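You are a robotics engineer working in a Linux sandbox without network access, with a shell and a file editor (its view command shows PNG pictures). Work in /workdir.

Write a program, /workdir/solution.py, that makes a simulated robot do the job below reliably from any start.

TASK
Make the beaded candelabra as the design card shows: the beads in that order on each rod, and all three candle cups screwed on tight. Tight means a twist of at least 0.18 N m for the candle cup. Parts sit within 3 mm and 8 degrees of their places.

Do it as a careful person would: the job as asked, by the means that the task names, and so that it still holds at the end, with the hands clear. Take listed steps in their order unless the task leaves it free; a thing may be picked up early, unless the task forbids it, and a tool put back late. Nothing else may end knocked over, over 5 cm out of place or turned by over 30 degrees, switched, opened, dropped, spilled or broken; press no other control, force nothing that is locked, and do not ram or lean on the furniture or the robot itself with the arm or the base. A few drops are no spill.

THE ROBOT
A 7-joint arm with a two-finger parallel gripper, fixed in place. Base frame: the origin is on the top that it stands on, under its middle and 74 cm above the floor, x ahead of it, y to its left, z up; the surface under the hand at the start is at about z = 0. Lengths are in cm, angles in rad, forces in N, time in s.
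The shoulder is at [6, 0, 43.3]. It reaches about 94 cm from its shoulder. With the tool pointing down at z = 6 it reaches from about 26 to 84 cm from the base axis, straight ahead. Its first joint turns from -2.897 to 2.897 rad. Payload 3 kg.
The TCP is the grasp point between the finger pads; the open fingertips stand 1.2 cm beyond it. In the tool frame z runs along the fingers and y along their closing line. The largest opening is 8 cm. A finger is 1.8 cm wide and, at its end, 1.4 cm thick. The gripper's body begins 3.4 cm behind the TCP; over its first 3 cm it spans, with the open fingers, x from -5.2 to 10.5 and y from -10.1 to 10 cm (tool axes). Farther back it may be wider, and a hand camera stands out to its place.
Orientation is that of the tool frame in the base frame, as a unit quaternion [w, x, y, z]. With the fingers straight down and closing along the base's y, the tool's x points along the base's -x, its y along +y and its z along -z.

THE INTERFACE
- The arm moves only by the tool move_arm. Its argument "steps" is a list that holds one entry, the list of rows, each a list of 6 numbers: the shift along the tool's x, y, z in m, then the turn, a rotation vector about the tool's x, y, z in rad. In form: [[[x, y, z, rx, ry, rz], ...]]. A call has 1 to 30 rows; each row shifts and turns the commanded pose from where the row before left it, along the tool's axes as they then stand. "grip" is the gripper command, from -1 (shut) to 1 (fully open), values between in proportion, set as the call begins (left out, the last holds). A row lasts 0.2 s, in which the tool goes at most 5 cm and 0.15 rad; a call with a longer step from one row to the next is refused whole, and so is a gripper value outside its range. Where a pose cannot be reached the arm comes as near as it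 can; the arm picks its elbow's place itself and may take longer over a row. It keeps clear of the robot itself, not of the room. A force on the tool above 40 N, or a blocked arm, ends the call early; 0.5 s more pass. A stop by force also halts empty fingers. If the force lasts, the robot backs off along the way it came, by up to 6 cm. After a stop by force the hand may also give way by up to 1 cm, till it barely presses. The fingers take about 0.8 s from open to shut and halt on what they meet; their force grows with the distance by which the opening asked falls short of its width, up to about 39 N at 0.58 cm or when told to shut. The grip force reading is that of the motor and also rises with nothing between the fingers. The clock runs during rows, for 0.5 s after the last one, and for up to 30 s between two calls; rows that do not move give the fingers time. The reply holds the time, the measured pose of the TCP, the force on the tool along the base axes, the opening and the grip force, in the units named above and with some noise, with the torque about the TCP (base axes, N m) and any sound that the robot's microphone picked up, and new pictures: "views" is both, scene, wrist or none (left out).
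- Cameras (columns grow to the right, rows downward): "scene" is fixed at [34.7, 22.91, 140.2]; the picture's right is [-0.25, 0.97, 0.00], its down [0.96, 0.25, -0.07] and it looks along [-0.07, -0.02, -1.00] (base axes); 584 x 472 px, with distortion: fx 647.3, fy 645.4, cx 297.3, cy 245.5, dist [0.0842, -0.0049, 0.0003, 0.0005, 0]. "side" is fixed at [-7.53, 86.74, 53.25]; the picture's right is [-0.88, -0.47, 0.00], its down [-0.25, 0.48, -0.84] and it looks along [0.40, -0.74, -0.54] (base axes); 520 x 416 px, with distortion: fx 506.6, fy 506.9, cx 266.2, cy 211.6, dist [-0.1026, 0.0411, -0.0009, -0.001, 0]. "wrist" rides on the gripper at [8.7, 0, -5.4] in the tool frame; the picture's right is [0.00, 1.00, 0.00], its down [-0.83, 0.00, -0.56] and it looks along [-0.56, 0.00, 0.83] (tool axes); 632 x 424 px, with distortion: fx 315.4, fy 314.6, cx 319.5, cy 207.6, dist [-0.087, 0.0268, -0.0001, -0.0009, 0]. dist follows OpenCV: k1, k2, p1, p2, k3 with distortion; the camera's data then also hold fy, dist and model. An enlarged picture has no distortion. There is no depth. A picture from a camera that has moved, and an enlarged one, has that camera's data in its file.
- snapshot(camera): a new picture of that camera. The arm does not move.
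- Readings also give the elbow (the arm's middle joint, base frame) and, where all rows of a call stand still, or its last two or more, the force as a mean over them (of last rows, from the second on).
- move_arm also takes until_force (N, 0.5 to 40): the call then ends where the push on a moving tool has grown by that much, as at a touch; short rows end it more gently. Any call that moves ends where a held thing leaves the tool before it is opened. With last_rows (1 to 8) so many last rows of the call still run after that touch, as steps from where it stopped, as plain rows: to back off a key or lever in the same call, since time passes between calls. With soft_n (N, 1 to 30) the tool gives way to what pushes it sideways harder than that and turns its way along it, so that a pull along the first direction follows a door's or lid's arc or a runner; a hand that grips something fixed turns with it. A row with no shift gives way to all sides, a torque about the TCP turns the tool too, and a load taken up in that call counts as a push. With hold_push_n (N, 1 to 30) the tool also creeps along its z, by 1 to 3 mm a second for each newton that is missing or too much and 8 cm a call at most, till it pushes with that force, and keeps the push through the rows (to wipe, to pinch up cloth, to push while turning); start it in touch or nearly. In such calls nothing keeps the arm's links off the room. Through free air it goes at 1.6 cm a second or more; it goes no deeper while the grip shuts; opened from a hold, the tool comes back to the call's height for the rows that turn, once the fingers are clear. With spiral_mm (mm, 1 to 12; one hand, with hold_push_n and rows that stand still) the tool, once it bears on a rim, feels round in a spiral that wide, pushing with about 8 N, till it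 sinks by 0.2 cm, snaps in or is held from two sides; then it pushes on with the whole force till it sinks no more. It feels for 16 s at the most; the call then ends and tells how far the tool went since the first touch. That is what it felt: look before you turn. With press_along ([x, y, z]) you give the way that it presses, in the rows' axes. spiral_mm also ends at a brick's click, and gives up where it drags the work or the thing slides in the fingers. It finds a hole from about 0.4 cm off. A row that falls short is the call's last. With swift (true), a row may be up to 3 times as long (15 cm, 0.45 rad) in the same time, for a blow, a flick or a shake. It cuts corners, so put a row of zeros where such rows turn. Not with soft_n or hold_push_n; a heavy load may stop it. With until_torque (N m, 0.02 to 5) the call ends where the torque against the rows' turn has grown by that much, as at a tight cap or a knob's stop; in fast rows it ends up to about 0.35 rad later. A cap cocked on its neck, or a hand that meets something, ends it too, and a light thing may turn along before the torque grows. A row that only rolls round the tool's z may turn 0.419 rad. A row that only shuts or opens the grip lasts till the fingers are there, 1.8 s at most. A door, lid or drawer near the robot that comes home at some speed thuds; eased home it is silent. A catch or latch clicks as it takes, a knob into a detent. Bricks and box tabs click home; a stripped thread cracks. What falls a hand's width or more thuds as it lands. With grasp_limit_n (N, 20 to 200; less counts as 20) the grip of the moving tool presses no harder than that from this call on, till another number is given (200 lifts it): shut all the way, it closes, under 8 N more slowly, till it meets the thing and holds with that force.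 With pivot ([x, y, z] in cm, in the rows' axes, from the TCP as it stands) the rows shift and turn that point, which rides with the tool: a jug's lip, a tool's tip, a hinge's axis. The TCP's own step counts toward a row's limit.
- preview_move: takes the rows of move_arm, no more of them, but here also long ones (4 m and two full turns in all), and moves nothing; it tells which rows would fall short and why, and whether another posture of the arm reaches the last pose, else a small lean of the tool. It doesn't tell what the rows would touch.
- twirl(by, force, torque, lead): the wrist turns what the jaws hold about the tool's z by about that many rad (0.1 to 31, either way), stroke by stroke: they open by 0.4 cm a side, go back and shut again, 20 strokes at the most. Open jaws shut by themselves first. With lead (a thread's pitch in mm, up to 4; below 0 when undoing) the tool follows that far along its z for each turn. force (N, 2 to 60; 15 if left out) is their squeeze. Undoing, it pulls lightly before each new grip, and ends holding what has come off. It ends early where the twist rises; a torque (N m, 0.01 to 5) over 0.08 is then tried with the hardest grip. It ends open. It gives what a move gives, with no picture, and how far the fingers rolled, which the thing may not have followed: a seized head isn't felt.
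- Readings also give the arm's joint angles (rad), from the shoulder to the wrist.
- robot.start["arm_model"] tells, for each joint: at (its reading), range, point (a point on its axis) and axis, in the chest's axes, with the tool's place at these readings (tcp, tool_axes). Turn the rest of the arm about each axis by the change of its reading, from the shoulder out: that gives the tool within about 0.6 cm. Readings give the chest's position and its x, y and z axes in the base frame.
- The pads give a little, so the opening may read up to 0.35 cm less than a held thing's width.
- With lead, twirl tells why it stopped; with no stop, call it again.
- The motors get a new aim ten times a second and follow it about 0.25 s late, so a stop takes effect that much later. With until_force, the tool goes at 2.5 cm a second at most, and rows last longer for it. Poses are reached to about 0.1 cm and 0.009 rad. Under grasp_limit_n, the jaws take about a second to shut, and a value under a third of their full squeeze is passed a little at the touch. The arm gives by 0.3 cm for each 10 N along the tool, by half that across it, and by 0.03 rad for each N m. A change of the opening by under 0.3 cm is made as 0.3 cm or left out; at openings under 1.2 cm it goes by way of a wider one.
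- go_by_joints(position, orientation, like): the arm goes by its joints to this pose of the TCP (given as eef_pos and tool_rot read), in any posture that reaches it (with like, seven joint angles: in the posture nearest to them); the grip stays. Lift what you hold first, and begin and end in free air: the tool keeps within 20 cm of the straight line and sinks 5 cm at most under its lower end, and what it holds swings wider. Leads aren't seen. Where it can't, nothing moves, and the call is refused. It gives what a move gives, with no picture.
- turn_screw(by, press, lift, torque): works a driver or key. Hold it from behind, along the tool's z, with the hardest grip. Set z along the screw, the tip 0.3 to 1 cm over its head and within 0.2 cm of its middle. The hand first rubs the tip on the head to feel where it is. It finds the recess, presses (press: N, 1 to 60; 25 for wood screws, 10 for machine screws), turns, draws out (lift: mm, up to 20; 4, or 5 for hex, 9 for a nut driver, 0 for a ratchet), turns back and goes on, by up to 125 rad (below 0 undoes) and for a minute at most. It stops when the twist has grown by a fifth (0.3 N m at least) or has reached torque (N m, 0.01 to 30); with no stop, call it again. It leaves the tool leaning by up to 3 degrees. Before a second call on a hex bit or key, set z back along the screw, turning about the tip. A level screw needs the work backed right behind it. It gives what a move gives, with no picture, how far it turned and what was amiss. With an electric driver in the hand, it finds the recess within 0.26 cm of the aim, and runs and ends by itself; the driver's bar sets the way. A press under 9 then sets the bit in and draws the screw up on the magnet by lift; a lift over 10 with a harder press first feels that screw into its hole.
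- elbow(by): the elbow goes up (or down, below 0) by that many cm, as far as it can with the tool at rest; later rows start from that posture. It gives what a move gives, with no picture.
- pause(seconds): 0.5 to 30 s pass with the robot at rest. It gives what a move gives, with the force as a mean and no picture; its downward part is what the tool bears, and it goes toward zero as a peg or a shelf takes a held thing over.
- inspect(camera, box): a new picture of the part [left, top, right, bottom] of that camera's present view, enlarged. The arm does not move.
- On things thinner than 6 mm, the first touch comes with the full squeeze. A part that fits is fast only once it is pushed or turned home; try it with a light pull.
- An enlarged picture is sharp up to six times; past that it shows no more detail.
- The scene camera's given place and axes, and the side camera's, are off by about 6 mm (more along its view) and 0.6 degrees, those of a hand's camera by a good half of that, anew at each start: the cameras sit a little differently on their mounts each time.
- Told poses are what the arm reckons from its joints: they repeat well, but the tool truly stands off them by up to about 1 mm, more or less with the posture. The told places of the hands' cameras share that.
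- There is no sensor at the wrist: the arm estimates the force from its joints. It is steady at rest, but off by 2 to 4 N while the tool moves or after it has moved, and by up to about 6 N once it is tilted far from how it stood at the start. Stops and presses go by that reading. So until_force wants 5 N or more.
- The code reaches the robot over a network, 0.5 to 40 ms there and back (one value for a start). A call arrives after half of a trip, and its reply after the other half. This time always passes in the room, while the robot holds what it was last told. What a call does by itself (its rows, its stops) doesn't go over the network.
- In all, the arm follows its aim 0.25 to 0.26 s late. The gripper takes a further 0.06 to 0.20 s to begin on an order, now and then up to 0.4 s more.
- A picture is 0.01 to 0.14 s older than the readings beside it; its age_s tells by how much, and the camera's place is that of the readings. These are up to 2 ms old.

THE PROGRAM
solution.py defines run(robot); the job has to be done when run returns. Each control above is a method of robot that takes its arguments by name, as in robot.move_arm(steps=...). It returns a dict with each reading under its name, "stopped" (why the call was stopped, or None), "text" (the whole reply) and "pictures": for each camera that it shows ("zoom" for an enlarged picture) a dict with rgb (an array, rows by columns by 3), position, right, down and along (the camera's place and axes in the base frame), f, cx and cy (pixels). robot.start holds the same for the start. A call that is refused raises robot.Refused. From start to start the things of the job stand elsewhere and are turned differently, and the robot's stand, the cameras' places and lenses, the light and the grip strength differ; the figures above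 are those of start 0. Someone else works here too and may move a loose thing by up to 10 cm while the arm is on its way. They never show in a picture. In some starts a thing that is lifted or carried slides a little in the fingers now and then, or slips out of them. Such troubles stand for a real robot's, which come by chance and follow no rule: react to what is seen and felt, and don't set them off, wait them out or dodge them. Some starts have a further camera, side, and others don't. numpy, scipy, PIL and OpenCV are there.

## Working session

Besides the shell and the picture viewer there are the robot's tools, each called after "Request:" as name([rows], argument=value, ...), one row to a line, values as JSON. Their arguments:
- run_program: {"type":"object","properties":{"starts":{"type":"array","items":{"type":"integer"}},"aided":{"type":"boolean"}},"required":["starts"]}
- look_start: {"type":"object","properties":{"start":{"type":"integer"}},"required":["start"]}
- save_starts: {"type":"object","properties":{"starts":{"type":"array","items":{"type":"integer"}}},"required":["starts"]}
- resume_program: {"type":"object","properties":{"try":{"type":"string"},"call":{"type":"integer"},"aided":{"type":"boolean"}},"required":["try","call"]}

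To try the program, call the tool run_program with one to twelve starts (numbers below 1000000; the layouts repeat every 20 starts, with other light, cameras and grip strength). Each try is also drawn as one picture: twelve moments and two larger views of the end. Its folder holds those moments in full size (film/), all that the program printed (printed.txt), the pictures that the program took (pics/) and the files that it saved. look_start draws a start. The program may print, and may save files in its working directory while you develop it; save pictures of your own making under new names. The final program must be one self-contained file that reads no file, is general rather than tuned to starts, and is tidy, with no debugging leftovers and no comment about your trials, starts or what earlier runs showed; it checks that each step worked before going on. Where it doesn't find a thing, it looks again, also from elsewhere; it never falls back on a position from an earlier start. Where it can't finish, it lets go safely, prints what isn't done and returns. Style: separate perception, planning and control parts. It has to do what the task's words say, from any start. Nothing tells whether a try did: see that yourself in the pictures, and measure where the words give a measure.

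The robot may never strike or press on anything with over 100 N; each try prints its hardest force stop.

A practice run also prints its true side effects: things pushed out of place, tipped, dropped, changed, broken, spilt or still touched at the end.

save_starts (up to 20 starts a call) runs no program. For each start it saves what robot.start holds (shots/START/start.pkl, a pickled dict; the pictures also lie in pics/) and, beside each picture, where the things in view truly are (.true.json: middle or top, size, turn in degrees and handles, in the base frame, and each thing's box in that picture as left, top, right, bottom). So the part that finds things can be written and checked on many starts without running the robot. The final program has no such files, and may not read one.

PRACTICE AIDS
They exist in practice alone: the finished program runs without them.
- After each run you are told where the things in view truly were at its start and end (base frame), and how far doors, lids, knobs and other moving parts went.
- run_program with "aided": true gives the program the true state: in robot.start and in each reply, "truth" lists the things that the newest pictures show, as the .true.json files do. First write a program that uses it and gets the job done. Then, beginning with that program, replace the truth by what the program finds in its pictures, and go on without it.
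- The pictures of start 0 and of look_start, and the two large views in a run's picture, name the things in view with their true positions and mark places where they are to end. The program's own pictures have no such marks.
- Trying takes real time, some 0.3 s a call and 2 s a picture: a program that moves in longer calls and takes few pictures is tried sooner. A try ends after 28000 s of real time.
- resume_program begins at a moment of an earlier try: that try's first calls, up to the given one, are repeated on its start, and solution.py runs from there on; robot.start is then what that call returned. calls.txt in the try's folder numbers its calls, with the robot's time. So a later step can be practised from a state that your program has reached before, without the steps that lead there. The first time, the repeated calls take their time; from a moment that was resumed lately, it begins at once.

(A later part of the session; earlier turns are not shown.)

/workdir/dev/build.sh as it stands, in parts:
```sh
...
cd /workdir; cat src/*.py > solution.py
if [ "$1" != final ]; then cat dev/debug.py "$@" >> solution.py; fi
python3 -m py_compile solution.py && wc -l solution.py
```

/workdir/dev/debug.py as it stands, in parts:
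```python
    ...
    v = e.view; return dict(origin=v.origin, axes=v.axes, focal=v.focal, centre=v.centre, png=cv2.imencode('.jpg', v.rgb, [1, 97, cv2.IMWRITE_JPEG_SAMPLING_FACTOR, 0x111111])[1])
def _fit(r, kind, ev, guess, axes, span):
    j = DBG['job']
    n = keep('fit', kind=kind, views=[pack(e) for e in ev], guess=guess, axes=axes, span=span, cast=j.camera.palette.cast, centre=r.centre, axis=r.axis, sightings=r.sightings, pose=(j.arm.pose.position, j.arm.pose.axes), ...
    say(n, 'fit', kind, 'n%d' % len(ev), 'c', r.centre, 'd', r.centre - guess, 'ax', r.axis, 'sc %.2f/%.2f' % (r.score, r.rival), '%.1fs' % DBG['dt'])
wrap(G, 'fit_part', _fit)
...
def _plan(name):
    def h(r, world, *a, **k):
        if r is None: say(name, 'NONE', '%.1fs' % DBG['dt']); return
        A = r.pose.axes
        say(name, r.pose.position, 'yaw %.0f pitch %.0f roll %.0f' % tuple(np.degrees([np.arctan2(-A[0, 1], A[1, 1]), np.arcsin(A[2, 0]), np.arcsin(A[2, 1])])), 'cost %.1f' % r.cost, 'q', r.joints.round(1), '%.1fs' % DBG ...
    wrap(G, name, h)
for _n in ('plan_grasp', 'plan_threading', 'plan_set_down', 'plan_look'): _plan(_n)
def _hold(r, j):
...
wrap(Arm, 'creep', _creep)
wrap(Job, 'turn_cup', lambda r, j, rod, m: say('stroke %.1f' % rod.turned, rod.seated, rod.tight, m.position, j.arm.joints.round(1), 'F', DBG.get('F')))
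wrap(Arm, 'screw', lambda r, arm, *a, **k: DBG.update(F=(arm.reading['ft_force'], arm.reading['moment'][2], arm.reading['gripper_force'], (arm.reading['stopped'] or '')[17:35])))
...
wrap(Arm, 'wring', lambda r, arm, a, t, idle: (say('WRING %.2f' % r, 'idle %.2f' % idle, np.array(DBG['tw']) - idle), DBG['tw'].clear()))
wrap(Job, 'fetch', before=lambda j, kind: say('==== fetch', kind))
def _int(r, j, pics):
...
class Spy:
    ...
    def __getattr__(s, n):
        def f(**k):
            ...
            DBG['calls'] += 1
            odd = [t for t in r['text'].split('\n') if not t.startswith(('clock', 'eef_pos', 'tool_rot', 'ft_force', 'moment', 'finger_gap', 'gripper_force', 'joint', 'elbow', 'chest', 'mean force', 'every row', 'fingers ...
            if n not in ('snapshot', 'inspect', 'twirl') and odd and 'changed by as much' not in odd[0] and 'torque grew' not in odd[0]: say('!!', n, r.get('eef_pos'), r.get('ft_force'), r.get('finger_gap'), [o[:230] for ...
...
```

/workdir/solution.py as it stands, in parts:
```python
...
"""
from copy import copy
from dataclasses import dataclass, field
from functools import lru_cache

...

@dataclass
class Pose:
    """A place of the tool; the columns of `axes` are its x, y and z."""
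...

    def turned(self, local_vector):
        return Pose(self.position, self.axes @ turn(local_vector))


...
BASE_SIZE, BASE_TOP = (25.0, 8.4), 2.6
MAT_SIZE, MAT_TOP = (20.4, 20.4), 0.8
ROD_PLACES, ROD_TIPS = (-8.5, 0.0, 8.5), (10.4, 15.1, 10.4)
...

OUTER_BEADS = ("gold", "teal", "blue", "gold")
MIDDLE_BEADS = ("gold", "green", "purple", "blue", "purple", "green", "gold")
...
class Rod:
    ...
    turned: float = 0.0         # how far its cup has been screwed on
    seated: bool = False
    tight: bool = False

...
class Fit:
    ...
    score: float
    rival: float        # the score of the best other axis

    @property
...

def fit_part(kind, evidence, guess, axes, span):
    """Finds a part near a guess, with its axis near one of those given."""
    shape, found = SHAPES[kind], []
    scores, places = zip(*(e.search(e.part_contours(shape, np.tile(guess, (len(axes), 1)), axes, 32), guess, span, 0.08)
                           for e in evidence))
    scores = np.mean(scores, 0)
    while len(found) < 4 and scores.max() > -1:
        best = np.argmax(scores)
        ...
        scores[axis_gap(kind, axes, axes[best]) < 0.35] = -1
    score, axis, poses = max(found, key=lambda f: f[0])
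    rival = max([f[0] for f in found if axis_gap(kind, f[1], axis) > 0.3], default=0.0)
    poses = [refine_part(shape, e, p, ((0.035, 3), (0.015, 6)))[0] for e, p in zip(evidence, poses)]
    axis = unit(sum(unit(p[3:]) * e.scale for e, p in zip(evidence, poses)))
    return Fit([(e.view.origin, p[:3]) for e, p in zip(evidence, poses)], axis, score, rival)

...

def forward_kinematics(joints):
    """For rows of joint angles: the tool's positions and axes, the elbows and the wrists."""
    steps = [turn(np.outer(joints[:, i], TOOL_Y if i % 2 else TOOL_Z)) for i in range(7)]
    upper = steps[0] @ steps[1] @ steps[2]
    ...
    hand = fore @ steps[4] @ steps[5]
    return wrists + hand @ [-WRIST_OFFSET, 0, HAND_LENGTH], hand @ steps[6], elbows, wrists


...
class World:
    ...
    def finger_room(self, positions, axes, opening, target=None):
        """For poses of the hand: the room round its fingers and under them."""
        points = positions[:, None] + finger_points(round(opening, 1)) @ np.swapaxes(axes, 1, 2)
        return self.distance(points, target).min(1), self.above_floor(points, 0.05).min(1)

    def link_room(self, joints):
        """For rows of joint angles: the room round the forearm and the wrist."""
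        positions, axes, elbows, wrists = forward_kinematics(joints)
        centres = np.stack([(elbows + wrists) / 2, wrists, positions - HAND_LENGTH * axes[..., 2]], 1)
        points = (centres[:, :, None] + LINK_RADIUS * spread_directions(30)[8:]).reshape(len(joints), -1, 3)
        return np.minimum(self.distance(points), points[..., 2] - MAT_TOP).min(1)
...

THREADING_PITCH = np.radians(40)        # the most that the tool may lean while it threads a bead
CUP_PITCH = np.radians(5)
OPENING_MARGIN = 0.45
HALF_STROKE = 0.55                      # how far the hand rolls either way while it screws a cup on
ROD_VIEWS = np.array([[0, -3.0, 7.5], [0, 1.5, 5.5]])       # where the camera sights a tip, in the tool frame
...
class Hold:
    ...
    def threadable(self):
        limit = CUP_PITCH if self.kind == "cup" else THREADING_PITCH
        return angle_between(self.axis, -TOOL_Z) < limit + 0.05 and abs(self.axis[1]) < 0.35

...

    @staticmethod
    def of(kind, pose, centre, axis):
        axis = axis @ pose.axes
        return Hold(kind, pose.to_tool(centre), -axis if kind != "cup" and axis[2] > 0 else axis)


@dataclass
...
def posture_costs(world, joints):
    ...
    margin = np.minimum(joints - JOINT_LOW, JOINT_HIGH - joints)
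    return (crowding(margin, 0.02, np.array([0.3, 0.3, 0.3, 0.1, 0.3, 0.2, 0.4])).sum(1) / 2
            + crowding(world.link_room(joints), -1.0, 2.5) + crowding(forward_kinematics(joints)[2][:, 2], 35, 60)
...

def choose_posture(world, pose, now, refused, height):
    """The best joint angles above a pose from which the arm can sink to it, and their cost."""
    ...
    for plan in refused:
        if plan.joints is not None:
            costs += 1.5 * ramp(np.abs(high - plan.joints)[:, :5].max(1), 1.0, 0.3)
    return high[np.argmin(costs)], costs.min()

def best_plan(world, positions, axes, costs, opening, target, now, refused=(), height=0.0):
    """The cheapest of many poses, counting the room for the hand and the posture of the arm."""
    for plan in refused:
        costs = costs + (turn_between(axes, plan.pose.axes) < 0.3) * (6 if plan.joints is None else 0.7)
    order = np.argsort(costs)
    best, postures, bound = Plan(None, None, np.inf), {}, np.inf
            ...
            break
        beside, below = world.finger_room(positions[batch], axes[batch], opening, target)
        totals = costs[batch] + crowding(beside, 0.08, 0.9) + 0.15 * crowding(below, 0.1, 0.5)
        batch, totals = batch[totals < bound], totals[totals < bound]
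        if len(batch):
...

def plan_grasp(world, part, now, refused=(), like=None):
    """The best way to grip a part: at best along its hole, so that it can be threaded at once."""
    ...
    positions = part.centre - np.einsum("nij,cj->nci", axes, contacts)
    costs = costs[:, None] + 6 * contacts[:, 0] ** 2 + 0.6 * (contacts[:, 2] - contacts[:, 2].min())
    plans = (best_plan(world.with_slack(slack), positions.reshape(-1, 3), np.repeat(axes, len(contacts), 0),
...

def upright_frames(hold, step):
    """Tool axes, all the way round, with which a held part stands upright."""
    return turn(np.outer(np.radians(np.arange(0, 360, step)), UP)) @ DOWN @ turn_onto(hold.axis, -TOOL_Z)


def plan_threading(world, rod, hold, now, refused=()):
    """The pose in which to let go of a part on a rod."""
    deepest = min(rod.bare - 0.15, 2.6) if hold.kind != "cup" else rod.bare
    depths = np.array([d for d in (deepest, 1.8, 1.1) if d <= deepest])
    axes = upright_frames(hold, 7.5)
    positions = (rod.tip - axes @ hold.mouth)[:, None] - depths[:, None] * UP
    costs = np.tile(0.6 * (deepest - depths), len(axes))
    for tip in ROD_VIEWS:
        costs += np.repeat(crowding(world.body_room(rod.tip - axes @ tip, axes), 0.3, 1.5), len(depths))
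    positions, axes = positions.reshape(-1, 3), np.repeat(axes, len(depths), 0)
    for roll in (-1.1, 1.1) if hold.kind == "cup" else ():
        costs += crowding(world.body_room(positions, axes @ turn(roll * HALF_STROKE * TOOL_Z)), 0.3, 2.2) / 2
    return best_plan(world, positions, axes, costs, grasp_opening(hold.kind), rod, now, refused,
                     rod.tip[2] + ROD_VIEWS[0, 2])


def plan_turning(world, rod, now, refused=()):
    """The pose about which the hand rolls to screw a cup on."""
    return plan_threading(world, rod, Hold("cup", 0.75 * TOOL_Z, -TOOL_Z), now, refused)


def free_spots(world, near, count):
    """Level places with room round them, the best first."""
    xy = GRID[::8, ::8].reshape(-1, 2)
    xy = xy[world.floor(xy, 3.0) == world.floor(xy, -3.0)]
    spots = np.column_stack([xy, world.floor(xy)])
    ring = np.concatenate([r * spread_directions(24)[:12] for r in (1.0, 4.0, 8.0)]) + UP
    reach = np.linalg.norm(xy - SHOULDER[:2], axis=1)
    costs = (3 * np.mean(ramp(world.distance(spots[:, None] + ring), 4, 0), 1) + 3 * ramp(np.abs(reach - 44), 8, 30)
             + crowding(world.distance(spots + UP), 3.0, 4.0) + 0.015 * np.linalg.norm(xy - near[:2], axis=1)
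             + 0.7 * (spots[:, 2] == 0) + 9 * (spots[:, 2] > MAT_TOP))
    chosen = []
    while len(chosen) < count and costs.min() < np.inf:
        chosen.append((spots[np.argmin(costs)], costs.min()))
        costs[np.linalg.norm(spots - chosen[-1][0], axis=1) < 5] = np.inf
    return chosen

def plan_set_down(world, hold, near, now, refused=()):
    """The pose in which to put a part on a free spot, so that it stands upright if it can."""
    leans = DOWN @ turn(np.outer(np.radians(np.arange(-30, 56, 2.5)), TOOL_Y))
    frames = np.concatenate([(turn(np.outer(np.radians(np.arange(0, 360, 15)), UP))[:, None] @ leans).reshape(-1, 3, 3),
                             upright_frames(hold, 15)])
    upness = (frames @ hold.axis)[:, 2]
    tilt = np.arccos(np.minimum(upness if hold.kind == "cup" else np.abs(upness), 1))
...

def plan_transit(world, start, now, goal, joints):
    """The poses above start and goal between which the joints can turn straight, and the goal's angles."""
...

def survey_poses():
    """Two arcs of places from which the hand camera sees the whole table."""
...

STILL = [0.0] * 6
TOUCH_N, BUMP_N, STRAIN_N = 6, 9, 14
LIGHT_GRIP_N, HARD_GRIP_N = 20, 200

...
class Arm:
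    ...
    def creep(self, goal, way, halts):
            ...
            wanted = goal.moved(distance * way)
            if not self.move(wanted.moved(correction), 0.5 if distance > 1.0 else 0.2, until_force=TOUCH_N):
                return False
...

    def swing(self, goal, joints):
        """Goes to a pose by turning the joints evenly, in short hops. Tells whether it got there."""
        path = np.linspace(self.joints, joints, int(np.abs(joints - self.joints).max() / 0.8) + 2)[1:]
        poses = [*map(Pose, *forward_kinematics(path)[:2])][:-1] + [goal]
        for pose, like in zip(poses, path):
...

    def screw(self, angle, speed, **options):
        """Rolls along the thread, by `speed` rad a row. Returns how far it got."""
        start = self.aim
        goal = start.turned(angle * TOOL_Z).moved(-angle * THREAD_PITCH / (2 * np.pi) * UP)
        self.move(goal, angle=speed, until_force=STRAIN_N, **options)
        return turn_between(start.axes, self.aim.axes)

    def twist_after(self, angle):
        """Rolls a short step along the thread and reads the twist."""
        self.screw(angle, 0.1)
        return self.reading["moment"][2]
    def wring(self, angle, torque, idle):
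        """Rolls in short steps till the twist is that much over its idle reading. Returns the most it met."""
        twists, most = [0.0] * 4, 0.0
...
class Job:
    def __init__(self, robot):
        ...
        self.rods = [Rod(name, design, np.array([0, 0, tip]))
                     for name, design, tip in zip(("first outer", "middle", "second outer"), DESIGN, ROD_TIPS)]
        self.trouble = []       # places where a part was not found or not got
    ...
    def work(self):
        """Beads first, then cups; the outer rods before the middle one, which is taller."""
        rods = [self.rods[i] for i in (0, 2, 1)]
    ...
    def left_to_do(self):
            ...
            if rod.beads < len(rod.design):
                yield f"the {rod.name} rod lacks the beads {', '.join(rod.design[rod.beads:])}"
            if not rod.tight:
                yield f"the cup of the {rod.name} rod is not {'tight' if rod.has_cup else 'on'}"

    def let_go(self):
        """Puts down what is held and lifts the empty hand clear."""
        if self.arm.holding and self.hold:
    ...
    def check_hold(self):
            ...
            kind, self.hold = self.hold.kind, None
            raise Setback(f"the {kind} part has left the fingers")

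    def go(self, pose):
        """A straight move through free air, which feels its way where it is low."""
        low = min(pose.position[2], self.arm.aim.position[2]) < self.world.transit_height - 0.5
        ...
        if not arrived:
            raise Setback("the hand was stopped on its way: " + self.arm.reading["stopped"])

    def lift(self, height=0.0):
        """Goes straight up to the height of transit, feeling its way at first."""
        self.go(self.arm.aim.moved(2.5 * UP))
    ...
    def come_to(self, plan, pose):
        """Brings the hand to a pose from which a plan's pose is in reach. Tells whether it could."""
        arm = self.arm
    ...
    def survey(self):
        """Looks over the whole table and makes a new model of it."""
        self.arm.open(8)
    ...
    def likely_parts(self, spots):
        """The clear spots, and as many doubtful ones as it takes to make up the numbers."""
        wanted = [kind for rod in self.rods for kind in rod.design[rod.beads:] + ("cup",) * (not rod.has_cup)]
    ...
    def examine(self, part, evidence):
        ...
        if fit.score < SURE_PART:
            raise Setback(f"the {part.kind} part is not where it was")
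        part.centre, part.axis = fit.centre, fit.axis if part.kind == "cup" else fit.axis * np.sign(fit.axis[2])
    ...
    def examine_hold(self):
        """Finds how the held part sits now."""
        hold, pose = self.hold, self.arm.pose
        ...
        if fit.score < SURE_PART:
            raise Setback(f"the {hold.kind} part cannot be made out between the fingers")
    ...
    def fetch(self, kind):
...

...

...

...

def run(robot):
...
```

```bash
cd /workdir && dev/build.sh final && cat > dev/t11.py <<'EOF'
import sys, pickle, re, numpy as np
sys.path.insert(0,'/workdir'); import solution as S
np.set_printoptions(precision=2,suppress=True,linewidth=200)
log,prev=pickle.load(open('/workdir/runs/024_start8/hops.pkl','rb'))
print(len(log),sum(l[2] is None for l in log),len(prev))
for was,like,got,txt in log:
    if got is None or np.abs(got-like).max()>.25:
        p,a,e,w=S.forward_kinematics(like[None]); p=p[0]
        print('REF' if got is None else 'OTH',was,'->',like,'r %.0f z %.0f az %.1f'%(np.hypot(p[0]-6,p[1]),p[2],np.arctan2(p[1],p[0]-6)),got if got is not None else '')
print(np.percentile([np.abs(l[2]-l[1]).max() for l in log if l[2] is not None],[50,75,90]))
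EOF
timeout 100 python3 dev/t11.py | head -60
```

```text
1737 solution.py
215 25 41
REF [ 0.72  0.04 -0.94  2.83 -1.2   0.11 -1.21] -> [ 1.49  0.23 -1.52  2.88 -1.77 -0.21 -1.55] r 29 z 19 az 0.2 
REF [-1.5  -0.47  1.69  2.84 -2.27 -0.36  1.25] -> [-0.83 -0.52  1.57  2.92 -2.44 -0.23  1.05] r 19 z 18 az 0.5 
REF [-1.5  -0.47  1.69  2.84 -2.27 -0.36  1.25] -> [-0.92 -0.4   1.31  2.92 -2.36 -0.39  1.11] r 19 z 21 az 0.5 
REF [-0.08  0.05  0.68  2.91  2.38 -0.51 -2.11] -> [-0.88  0.21  1.51  2.97  2.43 -0.48 -2.31] r 14 z 20 az 0.1 
OTH [-0.08  0.05  0.68  2.91  2.38 -0.51 -2.11] -> [ 0.35 -0.03  0.34  2.91  2.47 -0.5  -1.37] r 19 z 23 az 0.1 [-0.02 -0.03  0.7   2.91  2.49 -0.49 -1.38]
REF [ 1.35 -0.21 -0.97  2.85  2.77 -0.45 -0.36] -> [ 1.19 -0.19 -1.12  2.82  2.76 -0.44 -0.97] r 20 z 23 az -0.1 
REF [ 1.35 -0.21 -0.97  2.85  2.77 -0.45 -0.36] -> [ 1.86 -0.04 -1.31  2.89  2.68 -0.3  -0.92] r 19 z 20 az 0.3 
REF [ 0.98 -0.21 -0.83  2.89  2.79 -0.43  0.26] -> [ 0.65 -0.24 -0.71  2.94  2.77 -0.41  0.94] r 16 z 23 az -0.2 
OTH [ 0.95 -0.12 -0.15  2.83  2.73 -0.49 -0.32] -> [ 0.53  0.02  0.3   2.77  2.64 -0.48 -1.11] r 22 z 23 az 0.4 [ 0.99  0.02 -0.17  2.77  2.67 -0.47 -1.14]
REF [-0.28 -0.41  1.    2.92  1.16  0.69 -0.78] -> [-0.32 -0.7   1.    2.99  0.78  1.11 -0.18] r 23 z 25 az 0.6 
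OTH [ 0.22 -0.03 -0.38  2.71  2.79 -0.5  -0.13] -> [-0.08  0.02  0.19  2.68  2.81 -0.52 -0.86] r 24 z 24 az -0.1 [ 0.35  0.02 -0.24  2.67  2.83 -0.52 -0.88]
REF [ 1.02 -0.34 -0.71  2.92  2.33 -0.51 -0.07] -> [ 1.71 -0.45 -1.22  2.95  2.23 -0.54 -0.18] r 19 z 22 az 0.2 
REF [ 1.02 -0.34 -0.71  2.92  2.33 -0.51 -0.07] -> [ 0.87 -0.45 -1.11  2.87  2.51 -0.51 -0.75] r 20 z 24 az -0.4 
REF [ 1.02 -0.34 -0.71  2.92  2.33 -0.51 -0.07] -> [ 1.17 -0.3  -0.95  2.89  2.41 -0.51 -0.83] r 21 z 24 az -0.1 
REF [ 1.02 -0.34 -0.71  2.92  2.33 -0.51 -0.07] -> [ 1.33 -0.35 -0.84  2.9   2.34 -0.52 -0.77] r 22 z 25 az 0.1 
REF [ 0.84 -0.23 -1.25  2.86  2.53 -0.42 -0.85] -> [ 0.73 -0.23 -1.26  2.89  2.51 -0.39 -1.55] r 19 z 21 az -0.8 
REF [ 0.76 -0.24  0.66  2.94  2.52 -0.22 -1.77] -> [ 0.28 -0.21  1.45  3.    2.66 -0.09 -1.43] r 19 z 19 az 1.2 
OTH [-0.56 -0.09  1.13  2.88  2.63 -0.29 -2.22] -> [-1.18 -0.    1.34  2.85  2.66 -0.34 -2.4 ] r 21 z 21 az -0.2 [-0.73 -0.    0.88  2.85  2.66 -0.34 -2.41]
REF [ 0.31 -0.57 -1.54  2.98 -0.56  0.63 -1.97] -> [ 0.54 -0.34 -1.54  2.91 -1.03  0.34 -1.37] r 33 z 20 az -0.7 
REF [ 0.45 -0.4  -1.16  2.9   2.38 -0.54  0.99] -> [ 0.65 -0.43 -1.13  2.93  2.35 -0.55  0.36] r 19 z 23 az -0.8 
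REF [ 0.5  -0.37 -1.23  2.86  2.41 -0.54  0.27] -> [ 0.55 -0.36 -1.3   2.82  2.43 -0.54 -0.43] r 22 z 23 az -1.0 
REF [ 2.02 -0.04 -0.91  2.85  2.48 -0.52 -1.83] -> [ 1.93  0.11 -0.9   2.85  2.47 -0.51 -1.12] r 21 z 23 az 0.4 
REF [ 2.02 -0.04 -0.91  2.85  2.48 -0.52 -1.83] -> [ 1.66 -0.12 -0.99  2.84  2.55 -0.51 -1.08] r 21 z 24 az 0.3 
REF [ 2.02 -0.04 -0.91  2.85  2.48 -0.52 -1.83] -> [ 1.9  -0.21 -1.01  2.82  2.75 -0.47 -1.53] r 20 z 24 az 0.7 
REF [ 1.18 -0.37 -1.16  2.87  2.45 -0.5  -2.  ] -> [ 0.39 -0.36 -0.86  2.94  2.57 -0.51 -1.68] r 17 z 24 az -0.7 
REF [ 2.   -0.36 -1.54  2.86  2.42 -0.44  0.98] -> [ 1.56 -0.41 -1.49  2.88  2.54 -0.47  0.31] r 17 z 21 az 0.0 
REF [ 0.71 -0.17 -1.    2.87  2.77 -0.38 -0.23] -> [ 0.57 -0.17 -0.84  2.94  2.76 -0.34 -0.99] r 16 z 21 az -0.4 
REF [ 2.74 -0.22 -1.75  2.69  2.65 -0.47 -1.39] -> [ 2.37 -0.25 -1.25  2.82  2.66 -0.45 -0.64] r 20 z 22 az 1.0 
REF [ 2.43  0.14 -1.88  2.78  2.76 -0.29  1.76] -> [ 2.42  0.49 -1.46  2.87  2.83 -0.2   1.84] r 24 z 23 az 0.3 
[0.04 0.08 0.12]
```

```bash
cd /workdir && cat > dev/t11.py <<'EOF'
import sys, pickle, re, numpy as np
sys.path.insert(0,'/workdir'); import solution as S
from solution import *
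np.set_printoptions(precision=2,suppress=True,linewidth=200)
log,prev=pickle.load(open('/workdir/runs/024_start8/hops.pkl','rb'))
def seg(P,a,b):
    d=b-a; t=np.clip(((P-a)@d)/(d@d),0,1); return np.linalg.norm(P-a-t[:,None]*d,axis=1).min()
def feats(q):
    p,a,e,w=[x[0] for x in forward_kinematics(q[None])]
    y=np.array([-np.sin(q[0]),np.cos(q[0]),0]); z=a[:,2]
    l7=p-np.linspace(10,27,8)[:,None]*z; top=p-HAND_LENGTH*z
    l6=np.linspace(w,top,5)
    hand=p+BODY_POINTS@a.T
    y6=unit(np.cross(top-w,z))
    wr=w+np.linspace(-1,1,5)[:,None]*y6*4
    up=turn(q[0]*UP)@turn(q[1]*TOOL_Y)@UP
    return np.array([seg(l7,SHOULDER-6*y,SHOULDER+6*y),seg(w[None],SHOULDER-6*y,SHOULDER+6*y),seg(w[None]+5*y6,SHOULDER-6*y,SHOULDER+6*y),seg(w[None]-5*y6,SHOULDER-6*y,SHOULDER+6*y),seg(hand,SHOULDER-33*UP,SHOULDER),seg(hand,SHOULDER-6*y,SHOULDER+6*y),seg(l7,SHOULDER,SHOULDER+25*up)])
rows=[]
for was,like,got,txt in log:
    rows.append((got is None,feats(like if got is None else got),like if got is None else got))
print('l7-sh w-sh w+ w- hand-col hand-sh l7-upper')
for r in rows:
    if r[0]: print('REF',r[1].round(1),r[2].round(1))
A=np.array([r[1] for r in rows if not r[0]]); print('acc min',np.percentile(A,[0,2,5,10,25],axis=0).round(1))
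for k in (0,1,4):
  for r in sorted([r for r in rows if not r[0]],key=lambda r:r[1][k])[:4]: print('ACC',k,r[1].round(1),r[2].round(1))
for q,t in prev:
    m=re.search(r'would fall short[^\n]*',t)
    if m and 'body' in m.group(0): print(q.round(1),feats(q).round(1),'z %.0f'%forward_kinematics(q[None])[0][0,2],m.group(0)[17:60])
EOF
timeout 100 python3 dev/t11.py
```

```text
l7-sh w-sh w+ w- hand-col hand-sh l7-upper
REF [18.6 20.4 16.  24.9 19.7 14.2 23.7] [ 1.5  0.2 -1.5  2.9 -1.8 -0.2 -1.5]
REF [12.6 19.  16.6 22.3  7.9  8.  18.1] [-0.8 -0.5  1.6  2.9 -2.4 -0.2  1.1]
REF [13.1 19.3 16.9 22.6  8.8  8.  19.1] [-0.9 -0.4  1.3  2.9 -2.4 -0.4  1.1]
REF [11.9 17.7 21.1 15.2  3.6  7.3 17.4] [-0.9  0.2  1.5  3.   2.4 -0.5 -2.3]
REF [14.6 23.  24.7 22.4  9.8 10.  20.2] [ 1.2 -0.2 -1.1  2.8  2.8 -0.4 -1. ]
REF [12.3 20.4 22.6 19.3  8.3  7.7 18.2] [ 1.9 -0.  -1.3  2.9  2.7 -0.3 -0.9]
REF [12.3 21.  22.1 20.9 10.8  7.  16.3] [ 0.6 -0.2 -0.7  2.9  2.8 -0.4  0.9]
REF [23.5 18.1 21.1 16.2 13.9 12.2 27.4] [-0.3 -0.7  1.   3.   0.8  1.1 -0.2]
REF [13.1 18.6 22.1 15.8  8.5  8.5 19.1] [ 1.7 -0.4 -1.2  3.   2.2 -0.5 -0.2]
REF [14.1 21.5 24.1 19.8  9.8  9.5 19.8] [ 0.9 -0.5 -1.1  2.9  2.5 -0.5 -0.8]
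REF [14.5 21.6 24.4 19.6  9.9  9.8 20. ] [ 1.2 -0.3 -0.9  2.9  2.4 -0.5 -0.8]
REF [14.7 21.6 24.5 19.5 10.4 10.1 19.9] [ 1.3 -0.3 -0.8  2.9  2.3 -0.5 -0.8]
REF [13.4 20.6 23.3 18.8 11.3  8.7 19.3] [ 0.7 -0.2 -1.3  2.9  2.5 -0.4 -1.5]
REF [ 9.1 16.9 19.7 15.3  9.3  4.6 14.3] [ 0.3 -0.2  1.5  3.   2.7 -0.1 -1.4]
REF [25.3 19.5 16.  23.6 21.6 18.2 30.9] [ 0.5 -0.3 -1.5  2.9 -1.   0.3 -1.4]
REF [13.2 19.6 22.8 17.4 11.8  8.6 19.1] [ 0.7 -0.4 -1.1  2.9  2.4 -0.6  0.4]
REF [16.  22.6 25.7 20.4 11.2 10.9 22. ] [ 0.6 -0.4 -1.3  2.8  2.4 -0.5 -0.4]
REF [15.5 23.  25.5 21.3 10.6 10.3 20.8] [ 1.9  0.1 -0.9  2.8  2.5 -0.5 -1.1]
REF [15.2 23.  25.4 21.6  9.9 10.1 20.7] [ 1.7 -0.1 -1.   2.8  2.6 -0.5 -1.1]
REF [15.1 23.5 25.1 22.9 10.  10.2 20.4] [ 1.9 -0.2 -1.   2.8  2.7 -0.5 -1.5]
REF [12.3 20.4 22.5 19.4  9.4  7.7 17.3] [ 0.4 -0.4 -0.9  2.9  2.6 -0.5 -1.7]
REF [13.6 20.5 23.4 18.5 12.   9.  19.5] [ 1.6 -0.4 -1.5  2.9  2.5 -0.5  0.3]
REF [11.7 20.4 21.7 20.2  6.1  7.  16.3] [ 0.6 -0.2 -0.8  2.9  2.8 -0.3 -1. ]
REF [14.7 22.7 24.8 21.4  9.8 10.1 20.6] [ 2.4 -0.2 -1.3  2.8  2.7 -0.4 -0.6]
REF [12.1 20.9 22.7 20.3 10.   7.5 17.9] [ 2.4  0.5 -1.5  2.9  2.8 -0.2  1.8]
acc min [[13.3 17.2 15.5 14.5  7.1  6.1 17.1]
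 [13.5 18.6 18.4 16.   8.5  7.2 17.8]
 [14.  20.1 20.  16.7  8.8  8.6 18.6]
 [14.6 20.9 23.2 18.3 10.2  9.3 19.6]
 [16.2 22.1 24.4 20.4 12.2 10.8 21.1]]
ACC 0 [13.3 21.8 23.3 21.5 10.9  8.7 18.5] [ 0.7 -0.2 -1.   2.9  2.8 -0.4 -0.2]
ACC 0 [13.3 22.  23.2 21.9 12.2  8.7 17.9] [ 1.  -0.2 -0.8  2.9  2.8 -0.4  0.3]
ACC 0 [13.4 22.  23.3 21.8 12.8  8.8 18.3] [ 0.9 -0.2 -0.9  2.9  2.8 -0.4  0.1]
ACC 0 [13.4 22.2 23.3 22.2 11.6  7.3 17.1] [ 1.6 -0.3 -0.6  2.9  2.8 -0.5  0.9]
ACC 1 [25.2 17.2 15.5 20.  16.2 16.5 30.6] [ 0.3 -0.6 -1.5  3.  -0.6  0.6 -2. ]
ACC 1 [26.6 18.  19.5 17.8 22.4 18.2 32.5] [ 0.4 -0.5 -1.5  3.   0.2  0.3 -1.2]
ACC 1 [24.6 18.1 21.6 15.5 15.4 14.3 28.9] [ 1.7  0.6 -2.   3.   0.9  1.  -0.2]
ACC 1 [23.3 18.5 22.5 15.2 22.4 18.8 29.2] [ 0.4 -0.5 -1.4  2.9  0.9  0.  -0.5]
ACC 4 [17.9 22.2 26.2 18.6  7.1 13.3 19.5] [-0.1  0.1  0.7  2.9  2.4 -0.5 -2.1]
ACC 4 [13.9 22.1 24.  21.1  7.5  6.3 19.9] [-1.   0.1  1.6  2.8  2.8 -0.5  2. ]
ACC 4 [17.7 25.3 27.9 22.8  8.  10.9 18.2] [ 0.8 -0.1  0.   2.9  2.6 -0.5 -0.6]
ACC 4 [17.  24.2 27.  22.3  8.4  8.5 20.9] [-0.5  0.   1.   2.8  2.7 -0.5  2. ]
[ 1.6 -0.3 -0.6  2.9  2.8 -0.5  0.9] [13.4 22.2 23.3 22.2 11.6  7.3 17.1] z 24  row 4, 5, 6, 7, 8, 9, 10, 11, 12, 13, 14 (
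[ 0.9 -0.2 -0.9  2.9  2.8 -0.4  0.1] [13.4 22.  23.3 21.8 12.8  8.8 18.3] z 22  row 2, 3, 4, 5, 6, 7, 8, 9, 10, 11, 12, 13
[ 1.3 -0.3 -0.6  2.9  2.8 -0.5  0.5] [14.5 23.4 24.2 23.6 12.4  9.8 17.7] z 25  row 5, 6, 7, 8, 9, 10, 11, 12, 13, 14 (row
[ 2.7 -0.6 -1.9  2.7  2.7 -0.6 -1.9] [18.4 26.  28.6 24.3  9.  13.4 23.6] z 20  row 10, 11, 12, 13, 14 (row 10: the arm wo
[-1.6  0.2  2.4  2.9  2.8 -0.5  2.1] [14.6 23.3 24.4 23.2  8.6  6.1 18.8] z 24  row 4, 5, 6, 7, 8, 9, 10, 11, 12, 13, 14 (
```

```bash
cd /workdir && cat > dev/t12.py <<'EOF'
import sys, pickle, glob, numpy as np, cv2
sys.path.insert(0,'/workdir')
from solution import *
np.set_printoptions(precision=2,suppress=True,linewidth=200)
class R:
    start=dict(tool_rot=[0,0,1,0],eef_pos=[0,0,0])
def world_of(run,k=0):
    j=Job(R); d=pickle.load(open(sorted(glob.glob(f'/workdir/runs/{run}/d*_survey.pkl'))[k],'rb')); j.world=j.interpret(d['pics']); return j
def load(run,n): return pickle.load(open(glob.glob(f'/workdir/runs/{run}/d{n:03d}_*.pkl')[0],'rb'))
if __name__=='__main__':
  for n in (119,122,126,129,132,135):
    d=load('023_start21',n); print(n,Pose(*d['pose']).to_tool(d['views'][0]['origin']),Pose(*d['pose']).to_tool(d['centre']))
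  out=[]
  for run,ns in (('023_start24',(2,3,7)),('023_start20',(126,127,128))):
    j=world_of(run)
    for n in ns:
        d=load(run,n); v=d['views'][-1]; im=cv2.imdecode(v['png'],1)[...,::-1].copy()
        for m in j.world.mats:
            s=np.array([-m.along[1],m.along[0]])
            for z,col in ((0.8,(0,0,255)),(0,(0,255,0))):
                t=np.linspace(-1,1,200)[:,None]
                P=np.concatenate([m.centre+10.2*(a*e+t*b) for a,b in((m.along,s),(s,m.along)) for e in (1,-1)])
                q=(np.column_stack([P,np.full(len(P),z)])-v['origin'])@v['axes']; q=q[q[:,2]>1]
                for px in q[:,:2]/q[:,2:]*v['focal']+v['centre']:
                    if np.abs(px).max()<3000: cv2.circle(im,tuple(int(x) for x in px),2,col,-1)
        out.append(cv2.resize(im,(400,268),interpolation=cv2.INTER_AREA))
  cv2.imwrite('/workdir/tmp/a.png',np.vstack([np.hstack(out[:3]),np.hstack(out[3:])]))
  j=world_of('023_start28'); w=j.world
  pose=Pose(np.array([53.47,-14.63,3.89]),turn(UP*np.radians(-30))@turn(TOOL_Y*np.radians(-22))@DOWN)
  for sg in (1,-1):
    pose=Pose(pose.position,turn(UP*np.radians(-30))@turn(TOOL_Y*np.radians(22*sg))@DOWN); q=nearest_posture(pose,np.array([0.1,0.3,-0.4,2.6,0,-0.2,0.3]))
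    print(np.degrees(np.arcsin(pose.axes[2,0])),q,w.link_room(q[None]),[x[0] for x in forward_kinematics(q[None])][2:],w.card.distance(forward_kinematics(q[None])[3]))
  print(vars(w.card))
EOF
timeout 300 python3 dev/t12.py; grep -n -A22 '^class Card' src/25_survey.py; for a in "023_start22 490 527" "023_start28 205 233" "023_start35 250 273" "023_start35 695 718"; do dev/lg.sh $a 130 | grep -E 'plan_grasp|hold|creep|left the' | tail -4; done
```

```text
119 [ 8.76 -0.14 -5.13] [ 0.16 -0.02  0.36]
122 [ 8.73 -0.06 -5.12] [0.1  0.06 0.37]
126 [ 8.82 -0.13 -5.13] [ 0.17 -0.03  0.72]
129 [ 8.75 -0.06 -5.14] [0.06 0.07 0.74]
132 [ 8.7  -0.09 -5.13] [0.03 0.03 0.73]
135 [ 8.75 -0.1  -5.14] [0.07 0.   0.73]
22.0 [-0.23  0.79 -0.08  2.    0.21  0.74  0.04] [4.] [array([33.43, -7.01, 59.57]), array([ 52.95, -14.74,  26.38])] [32.06]
-22.0 [-0.06  0.83 -0.2   2.4  -0.04 -0.45  0.4 ] [4.] [array([34.69, -3.27, 58.56]), array([38.53, -9.96, 20.05])] [34.47]
{'foot': array([44.29, 23.41]), 'back': array([0.69, 0.73]), 'slope': np.float64(1.744037506304781), 'sides': (np.float64(-20.894637397617895), np.float64(20.26480254512419)), 'top': 26}
168:class Card:
169-    """The leaning design card: a point of its foot, its level axes, its slope and its extent."""
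170-    foot: np.ndarray
171-    back: np.ndarray
172-    slope: float
173-    sides: tuple
174-    top: float
175-
176-    def beside(self, xy):
177-        """How far points lie beyond the card's left or right edge; negative between them."""
178-        sideways = (xy - self.foot) @ [-self.back[1], self.back[0]]
179-        return np.maximum(self.sides[0] - sideways, sideways - self.sides[1])
180-
181-    def covers(self, xy, ahead=0.0):
182-        """Whether points lie under or behind the card, or up to so far ahead of it."""
183-        return (self.beside(xy) < 0) & ((xy - self.foot) @ self.back > -ahead)
184-
185-    def distance(self, points):
186-        face = (points[..., 2] - (points[..., :2] - self.foot) @ self.back * self.slope) / np.hypot(1, self.slope)
187-        return np.maximum(np.maximum(face, points[..., 2] - self.top), self.beside(points[..., :2]))
188-
189-
190-def find_card(points):
[496 518s] creep True left [-0.03 -0.05 0.02] of 0.00 F [-0.3, -0.6, 0.3] tilt 0.003
[502 525s] hold [0.05 0.09 0.97] [0.02 0. -1.] was [-0.02 0. 0.87] [0. -0. -1.] gap 2.12
[526 558s] !! go_by_joints [45.66, -16.52, 25.85] [-1.0, -0.6, 0.3] 0.72 ['heard: thud', 'stopped: the held thing left the tool; t
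[527 560s] Setback: the gold part has left the fingers
[227 250s] plan_grasp [25.9 11.27 1.6] yaw -47 pitch 30 roll -0 cost 2.8 q [-0.8 -0.5 1.3 3. 1.2 1. 0.2]
[230 256s] creep True left [0.06 -0.03 -0.02] of 0.00 F [-0.5, 0.4, 0.0] tilt 0.005
[232 257s] !! move_arm [25.86, 11.28, 3.11] [-1.5, 0.3, 1.4] 0.61 ['stopped in row 3: the held thing left the tool; the commanded 
[233 260s] Setback: the gold part has left the fingers
[267 311s] plan_grasp [16.9 38.58 2.11] yaw -35 pitch 0 roll 0 cost 1.3 q [1.4 0.1 -0.1 2.7 0. 0.3 1.9]
[270 316s] creep True left [-0.07 -0.1 -0.03] of 0.00 F [0.9, 0.4, -2.9] tilt 0.005
[273 318s] !! move_arm [16.85, 38.52, 3.69] [1.5, -0.8, -5.0] 0.0 ['stopped in row 1: the held thing left the tool; the commanded 
[273 319s] Setback: the gold part has left the fingers
[709 796s] plan_grasp [47.27 -12.69 2.1] yaw -45 pitch 0 roll 0 cost 1.5 q [-0.3 0.2 0. 2.6 -0. 0.3 0.5]
[713 803s] plan_grasp [47.26 -12.67 2.11] yaw -45 pitch 0 roll 0 cost 1.4 q [-0.3 0.2 0. 2.6 -0. 0.3 0.5]
[716 808s] creep True left [-0.08 0.03 -0.03] of 0.00 F [0.9, 1.1, 0.5] tilt 0.004
[718 809s] !! move_arm [47.25, -12.67, 3.59] [-0.6, 1.9, -3.1] 0.0 ['stopped in row 3: the held thing left the tool; the commanded
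```

View /workdir/tmp/a.png

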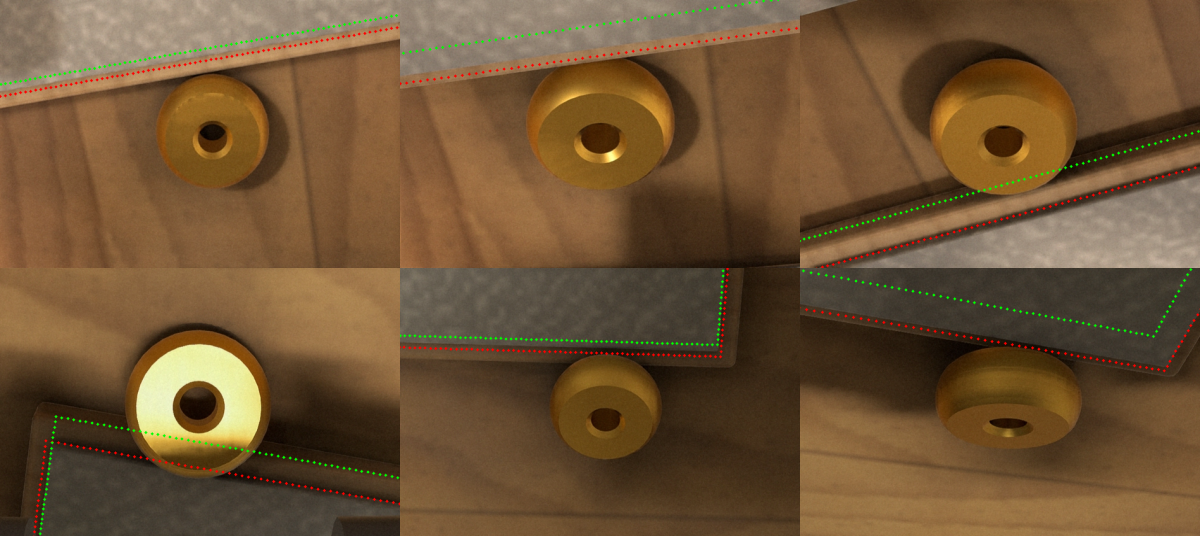

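```bash
cd /workdir && cp -r src tmp/src_023 && cat > tmp/e4.py <<'EOF'
import sys; sys.path.insert(0,'/workdir/dev')
from ed import *
# ---- head, facts
sub('00_head','from copy import copy\n','from collections import namedtuple\nfrom copy import copy\n')
sub('00_head','import dataclass, field','import dataclass, field, replace')
sub('00_head','''    def turned(self, local_vector):
        return Pose(self.position, self.axes @ turn(local_vector))
''','''    def drawn_back_to(self, height):
        return self.moved(self.axes[:, 2] * max(height - self.position[2], 0) / self.axes[2, 2])

    def spun(self, angle):
        """Turned about the upright, clockwise as seen from above."""
        return Pose(self.position, turn(-angle * UP) @ self.axes)
''')
sub('10_facts','MAT_SIZE, MAT_TOP = (20.4, 20.4), 0.8','FELT_SIZE, MAT_SIZE, MAT_TOP = (20.4, 20.4), (21.0, 21.0), 0.8')
sub('10_facts','''    seated: bool = False
''','''    seated: bool = False        # whether the cup has met the beads
    stiff_strokes: int = 0
''')
sub('10_facts','OUTER_BEADS = ','''Grip = namedtuple("Grip", "height opening")     # on a cup: the TCP's height over its middle, the fingers' gap
BY_SOCKET, BY_RIM = Grip(0.75, 3.5), Grip(-0.7, 5.3)

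OUTER_BEADS = ''')
# ---- fit
sub('30_fit','''def fit_part(kind, evidence, guess, axes, span):
    """Finds a part near a guess, with its axis near one of those given."""
    shape, found = SHAPES[kind], []
''','''def fit_part(kind, evidence, guess, axes, span, likely=None):
    """Finds a part near a guess, with its axis near one of those given; in doubt, near the likely one."""
    def doubt(axis):
        return 0.0 if likely is None else 0.35 * np.minimum(axis_gap(kind, axis, likely), 0.6)

    shape, found = SHAPES[kind], []
''')
sub('30_fit','scores = np.mean(scores, 0)\n','scores = np.mean(scores, 0) - doubt(axes)\n')
sub('30_fit','''    score, axis, poses = max(found, key=lambda f: f[0])
    rival = max([f[0] for f in found if axis_gap(kind, f[1], axis) > 0.3], default=0.0)
''','''    score, _, poses = max(found, key=lambda f: f[0] - doubt(f[1]))
''')
sub('30_fit','axis, score, rival)','axis, score)')
sub('30_fit','''    rival: float        # the score of the best other axis
''','')
# ---- arm model
sub('40_arm_model','''def forward_kinematics(joints):
    """For rows of joint angles: the tool's positions and axes, the elbows and the wrists."""
''','''Links = namedtuple("Links", "positions axes elbows wrists wrist_axes")


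def forward_kinematics(joints):
    """For rows of joint angles: the tool's positions and axes, the elbows, and the wrists with their axes."""
''')
sub('40_arm_model','''    return wrists + hand @ [-WRIST_OFFSET, 0, HAND_LENGTH], hand @ steps[6], elbows, wrists
''','''    return Links(wrists + hand @ [-WRIST_OFFSET, 0, HAND_LENGTH], hand @ steps[6], elbows, wrists, hand[..., 1])


def shoulder_room(joints):
    """For rows of joint angles: how far the wrist and the last link stay outside the zone round the shoulder."""
    links, axis = forward_kinematics(joints), turn(np.outer(joints[:, 0], UP)) @ TOOL_Y
    points = np.array([links.wrists + side * links.wrist_axes for side in (-5, 5)]
                      + [links.positions - back * links.axes[..., 2] for back in (12, 17, 22, 27)]) - SHOULDER
    distances = np.linalg.norm(points - np.clip(np.sum(points * axis, -1, keepdims=True), -6, 6) * axis, axis=-1)
    return np.minimum(distances[:2].min(0) - 15.0, distances[2:].min(0) - 13.5)
''')
sub('45_world','''        positions, axes, elbows, wrists = forward_kinematics(joints)
        centres = np.stack([(elbows + wrists) / 2, wrists, positions - HAND_LENGTH * axes[..., 2]], 1)
''','''        positions, axes, elbows, wrists, sides = forward_kinematics(joints)
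        centres = np.stack([(elbows + wrists) / 2, (elbows + 3 * wrists) / 4 + 6 * sides, wrists + 7 * sides, wrists,
                            positions - HAND_LENGTH * axes[..., 2]], 1)
''')
sub('45_world','''        """For poses of the hand: the room round its fingers and under them."""
        points = positions[:, None] + finger_points(round(opening, 1)) @ np.swapaxes(axes, 1, 2)
        return self.distance(points, target).min(1), self.above_floor(points, 0.05).min(1)
''','''        """For poses of the hand: the room round its fingers, under them, and under them if a mat lay nearer."""
        points = positions[:, None] + finger_points(round(opening, 1)) @ np.swapaxes(axes, 1, 2)
        return self.distance(points, target).min(1), *(self.above_floor(points, m).min(1) for m in (0.0, 0.3))
''')
# ---- plans
sub('50_plans','''THREADING_PITCH = np.radians(40)        # the most that the tool may lean while it threads a bead
CUP_PITCH = np.radians(5)
''','''BEAD_PITCHES = np.radians([-36, -24, -12, -6, 0, 6, 12, 24, 36])    # how the tool may lean against a hole
CUP_PITCHES = np.radians([-18, -12, -6, 0, 6, 12, 18])
''')
sub('50_plans','''@dataclass
class Hold:''','''def pitches_for(kind):
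    return CUP_PITCHES if kind == "cup" else BEAD_PITCHES


@dataclass
class Hold:''')
sub('50_plans','''        limit = CUP_PITCH if self.kind == "cup" else THREADING_PITCH
        return angle_between(self.axis, -TOOL_Z) < limit + 0.05 and''','''        return angle_between(self.axis, -TOOL_Z) < pitches_for(self.kind)[-1] + 0.12 and''')
sub('50_plans','''    @staticmethod
    def of(''','''    @staticmethod
    def pitched(kind, pitch):
        return Hold(kind, 0.7 * TOOL_Z, np.array([np.sin(pitch), 0, -np.cos(pitch)]))

    @staticmethod
    def of(''')
between('50_plans','    return (crowding(margin','def choose_posture','''    return (crowding(margin, 0.02, np.array([0.3, 0.3, 0.3, 0.1, 0.3, 0.2, 0.8])).sum(1) / 2
            + crowding(world.link_room(joints), -1.0, 3.0) + 1.5 * crowding(shoulder_room(joints), 0.0, 3.5)
            + crowding(forward_kinematics(joints).elbows[:, 2], 35, 60)
            + 0.35 * np.abs(joints[:, 2]) + 0.2 * np.abs(joints[:, 4]))


''')
sub('50_plans','''        if plan.joints is not None:
''','''        if plan.joints is not None and np.linalg.norm(plan.pose.position - pose.position) < 4:
''')
sub('50_plans','''        costs = costs + (turn_between(axes, plan.pose.axes) < 0.3) * (6 if plan.joints is None else 0.7)
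''','''        near = np.linalg.norm(positions - plan.pose.position, axis=1) < 3
        costs = costs + near * ramp(turn_between(axes, plan.pose.axes), 0.6, 0.15) * (4 if plan.joints is None else 0.7)
''')
sub('50_plans','''        beside, below = world.finger_room(positions[batch], axes[batch], opening, target)
        totals = costs[batch] + crowding(beside, 0.08, 0.9) + 0.15 * crowding(below, 0.1, 0.5)
''','''        beside, below, by_edge = world.finger_room(positions[batch], axes[batch], opening, target)
        totals = costs[batch] + crowding(beside, 0.08, 0.9) + 0.15 * crowding(below, 0.08, 0.5) + 2 * (by_edge < 0)
''')
sub('50_plans','now, refused=(), height=0.0):','now, refused, height=0.0):')
between('50_plans','def plan_grasp','def upright_frames','''def plan_grasp(world, part, onward, now, refused, like=None):
    """The best way to grip a part: at best so that it can be threaded at once, at the costs `onward`."""
    shape, axes, pitches = SHAPES[part.kind], grasp_frames(part), pitches_for(part.kind)
    held = part.axis @ axes
    if part.kind != "cup":
        held *= -np.sign(held[:, 2:] + 1e-9)
    pitch, skew = np.arctan2(held[:, 0], -held[:, 2]), np.abs(held[:, 1])
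    direct = (np.abs(pitch) < pitches[-1] + 0.05) & (skew < 0.1)
    rights_itself = (pitch > np.radians(-42)) & (pitch < np.radians(66)) & (skew < 0.25)
    detour = np.where(rights_itself, 4, 9) if part.axis[2] < 0.9995 else 7
    costs = np.where(direct, np.interp(pitch, pitches, onward), detour) + 5 * np.minimum(pitch ** 2, 0.5)
    costs += 1.5 * (1 + axes[:, 2, 2]) + 8 * axes[:, 2, 1] ** 2
    costs += ramp(pitch, -0.15, -0.5) * direct      # leaning that way hides the hole from the camera
    if like:
        costs += np.minimum(4 * turn_between(axes, like.axes), 1.5)
    if part.kind == "cup":
        contacts = np.zeros((1, 3))
        costs[np.abs(pitch) > 0.55] = np.inf
    else:
        depths = [d for d in (0.35, 0.6, 0.75, 0.85, 0.95) if d + shape.above > 1.25]
        contacts = np.array([[x, 0, z] for x in (0, -0.3, 0.3, -0.55, 0.55) for z in depths])
    positions = part.centre + 0.6 * part.axis * (part.kind == "cup") - np.einsum("nij,cj->nci", axes, contacts)
    costs = costs[:, None] + 5 * contacts[:, 0] ** 2 + 0.6 * np.ptp(contacts[:, 2]) + 3 * (contacts[:, 2] > 0.9)
    plans = (best_plan(world.with_slack(slack), positions.reshape(-1, 3), np.repeat(axes, len(contacts), 0),
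                       costs.ravel(), grasp_opening(part.kind), part, now, refused) for slack in (0, 0.8, 2, 4))
    return next(filter(None, plans), None)


def all_round(axes, step):
    """Tool axes turned about the upright in steps of so many degrees."""
    return (turn(np.outer(np.radians(np.arange(0, 360, step)), UP))[:, None] @ axes).reshape(-1, 3, 3)


def leaning(pitches):
    return DOWN @ turn(np.outer(pitches, TOOL_Y))


def plan_look(world, point, now, refused):
    """A pose at the height of transit in which the tool points at a place."""
    axes = all_round(leaning(np.radians([0, 15, -15, 30, -30])), 20)
    positions = point + axes[..., 2] * (world.transit_height + 1 - point[2]) / axes[:, 2:, 2]
    return best_plan(world.with_slack(2), positions, axes, 10 * (1 + axes[:, 2, 2]), 4.0, None, now, refused)


'''.replace('0.6 * np.ptp(contacts[:, 2])','0.6 * (contacts[:, 2] - contacts[:, 2].min())').replace(''' + 3 * (contacts[:, 2] > 0.9)''','''\n    costs += 3 * (contacts[:, 2] > 0.9)'''))
between('50_plans','def upright_frames','def free_spots','''def upright_frames(hold, step):
    """Tool axes, all the way round, with which a held part stands upright."""
    return all_round(DOWN @ turn_onto(hold.axis, -TOOL_Z), step)


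def sweep_costs(world, positions, axes):
    """The cost of the room that the hand has at both ends of a screwing stroke."""
    return sum(crowding(world.body_room(positions, turn(side * 1.1 * HALF_STROKE * UP) @ axes), 0.3, 2.2) / 2
               for side in (-1, 1))


def plan_threading(world, rod, hold, now, refused):
    """The pose in which to let go of a part on a rod."""
    deepest = min(rod.bare - 0.15, 2.6) if hold.kind != "cup" else rod.bare
    depths = np.array([d for d in (deepest, 1.8, 1.1) if d <= deepest])
    axes = upright_frames(hold, 7.5)
    positions = (rod.tip - axes @ hold.mouth)[:, None] - depths[:, None] * UP
    costs = np.tile(0.6 * (deepest - depths), len(axes))
    for tip in ROD_VIEWS:
        costs += np.repeat(crowding(world.body_room(rod.tip - axes @ tip, axes), 0.3, 1.5), len(depths))
    positions, axes = positions.reshape(-1, 3), np.repeat(axes, len(depths), 0)
    if hold.kind == "cup":
        costs += sweep_costs(world, positions, axes)
    return best_plan(world, positions, axes, costs, grasp_opening(hold.kind), rod, now, refused,
                     rod.tip[2] + ROD_VIEWS[0, 2])


def onward_costs(world, rod, now, refused):
    """For each pitch at which the rod's next part may be held: how much harder it is to thread than at the best."""
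    kind = rod.top_part.kind
    plans = [plan_threading(world, rod, Hold.pitched(kind, pitch), now, refused) for pitch in pitches_for(kind)]
    costs = np.array([plan.cost if plan else 99.0 for plan in plans])
    return np.minimum(costs - costs.min(), 15)


def plan_turning(world, rod, grip, now, refused):
    """The pose about which the hand turns to screw a cup on."""
    axes = all_round(leaning(CUP_PITCHES), 10)
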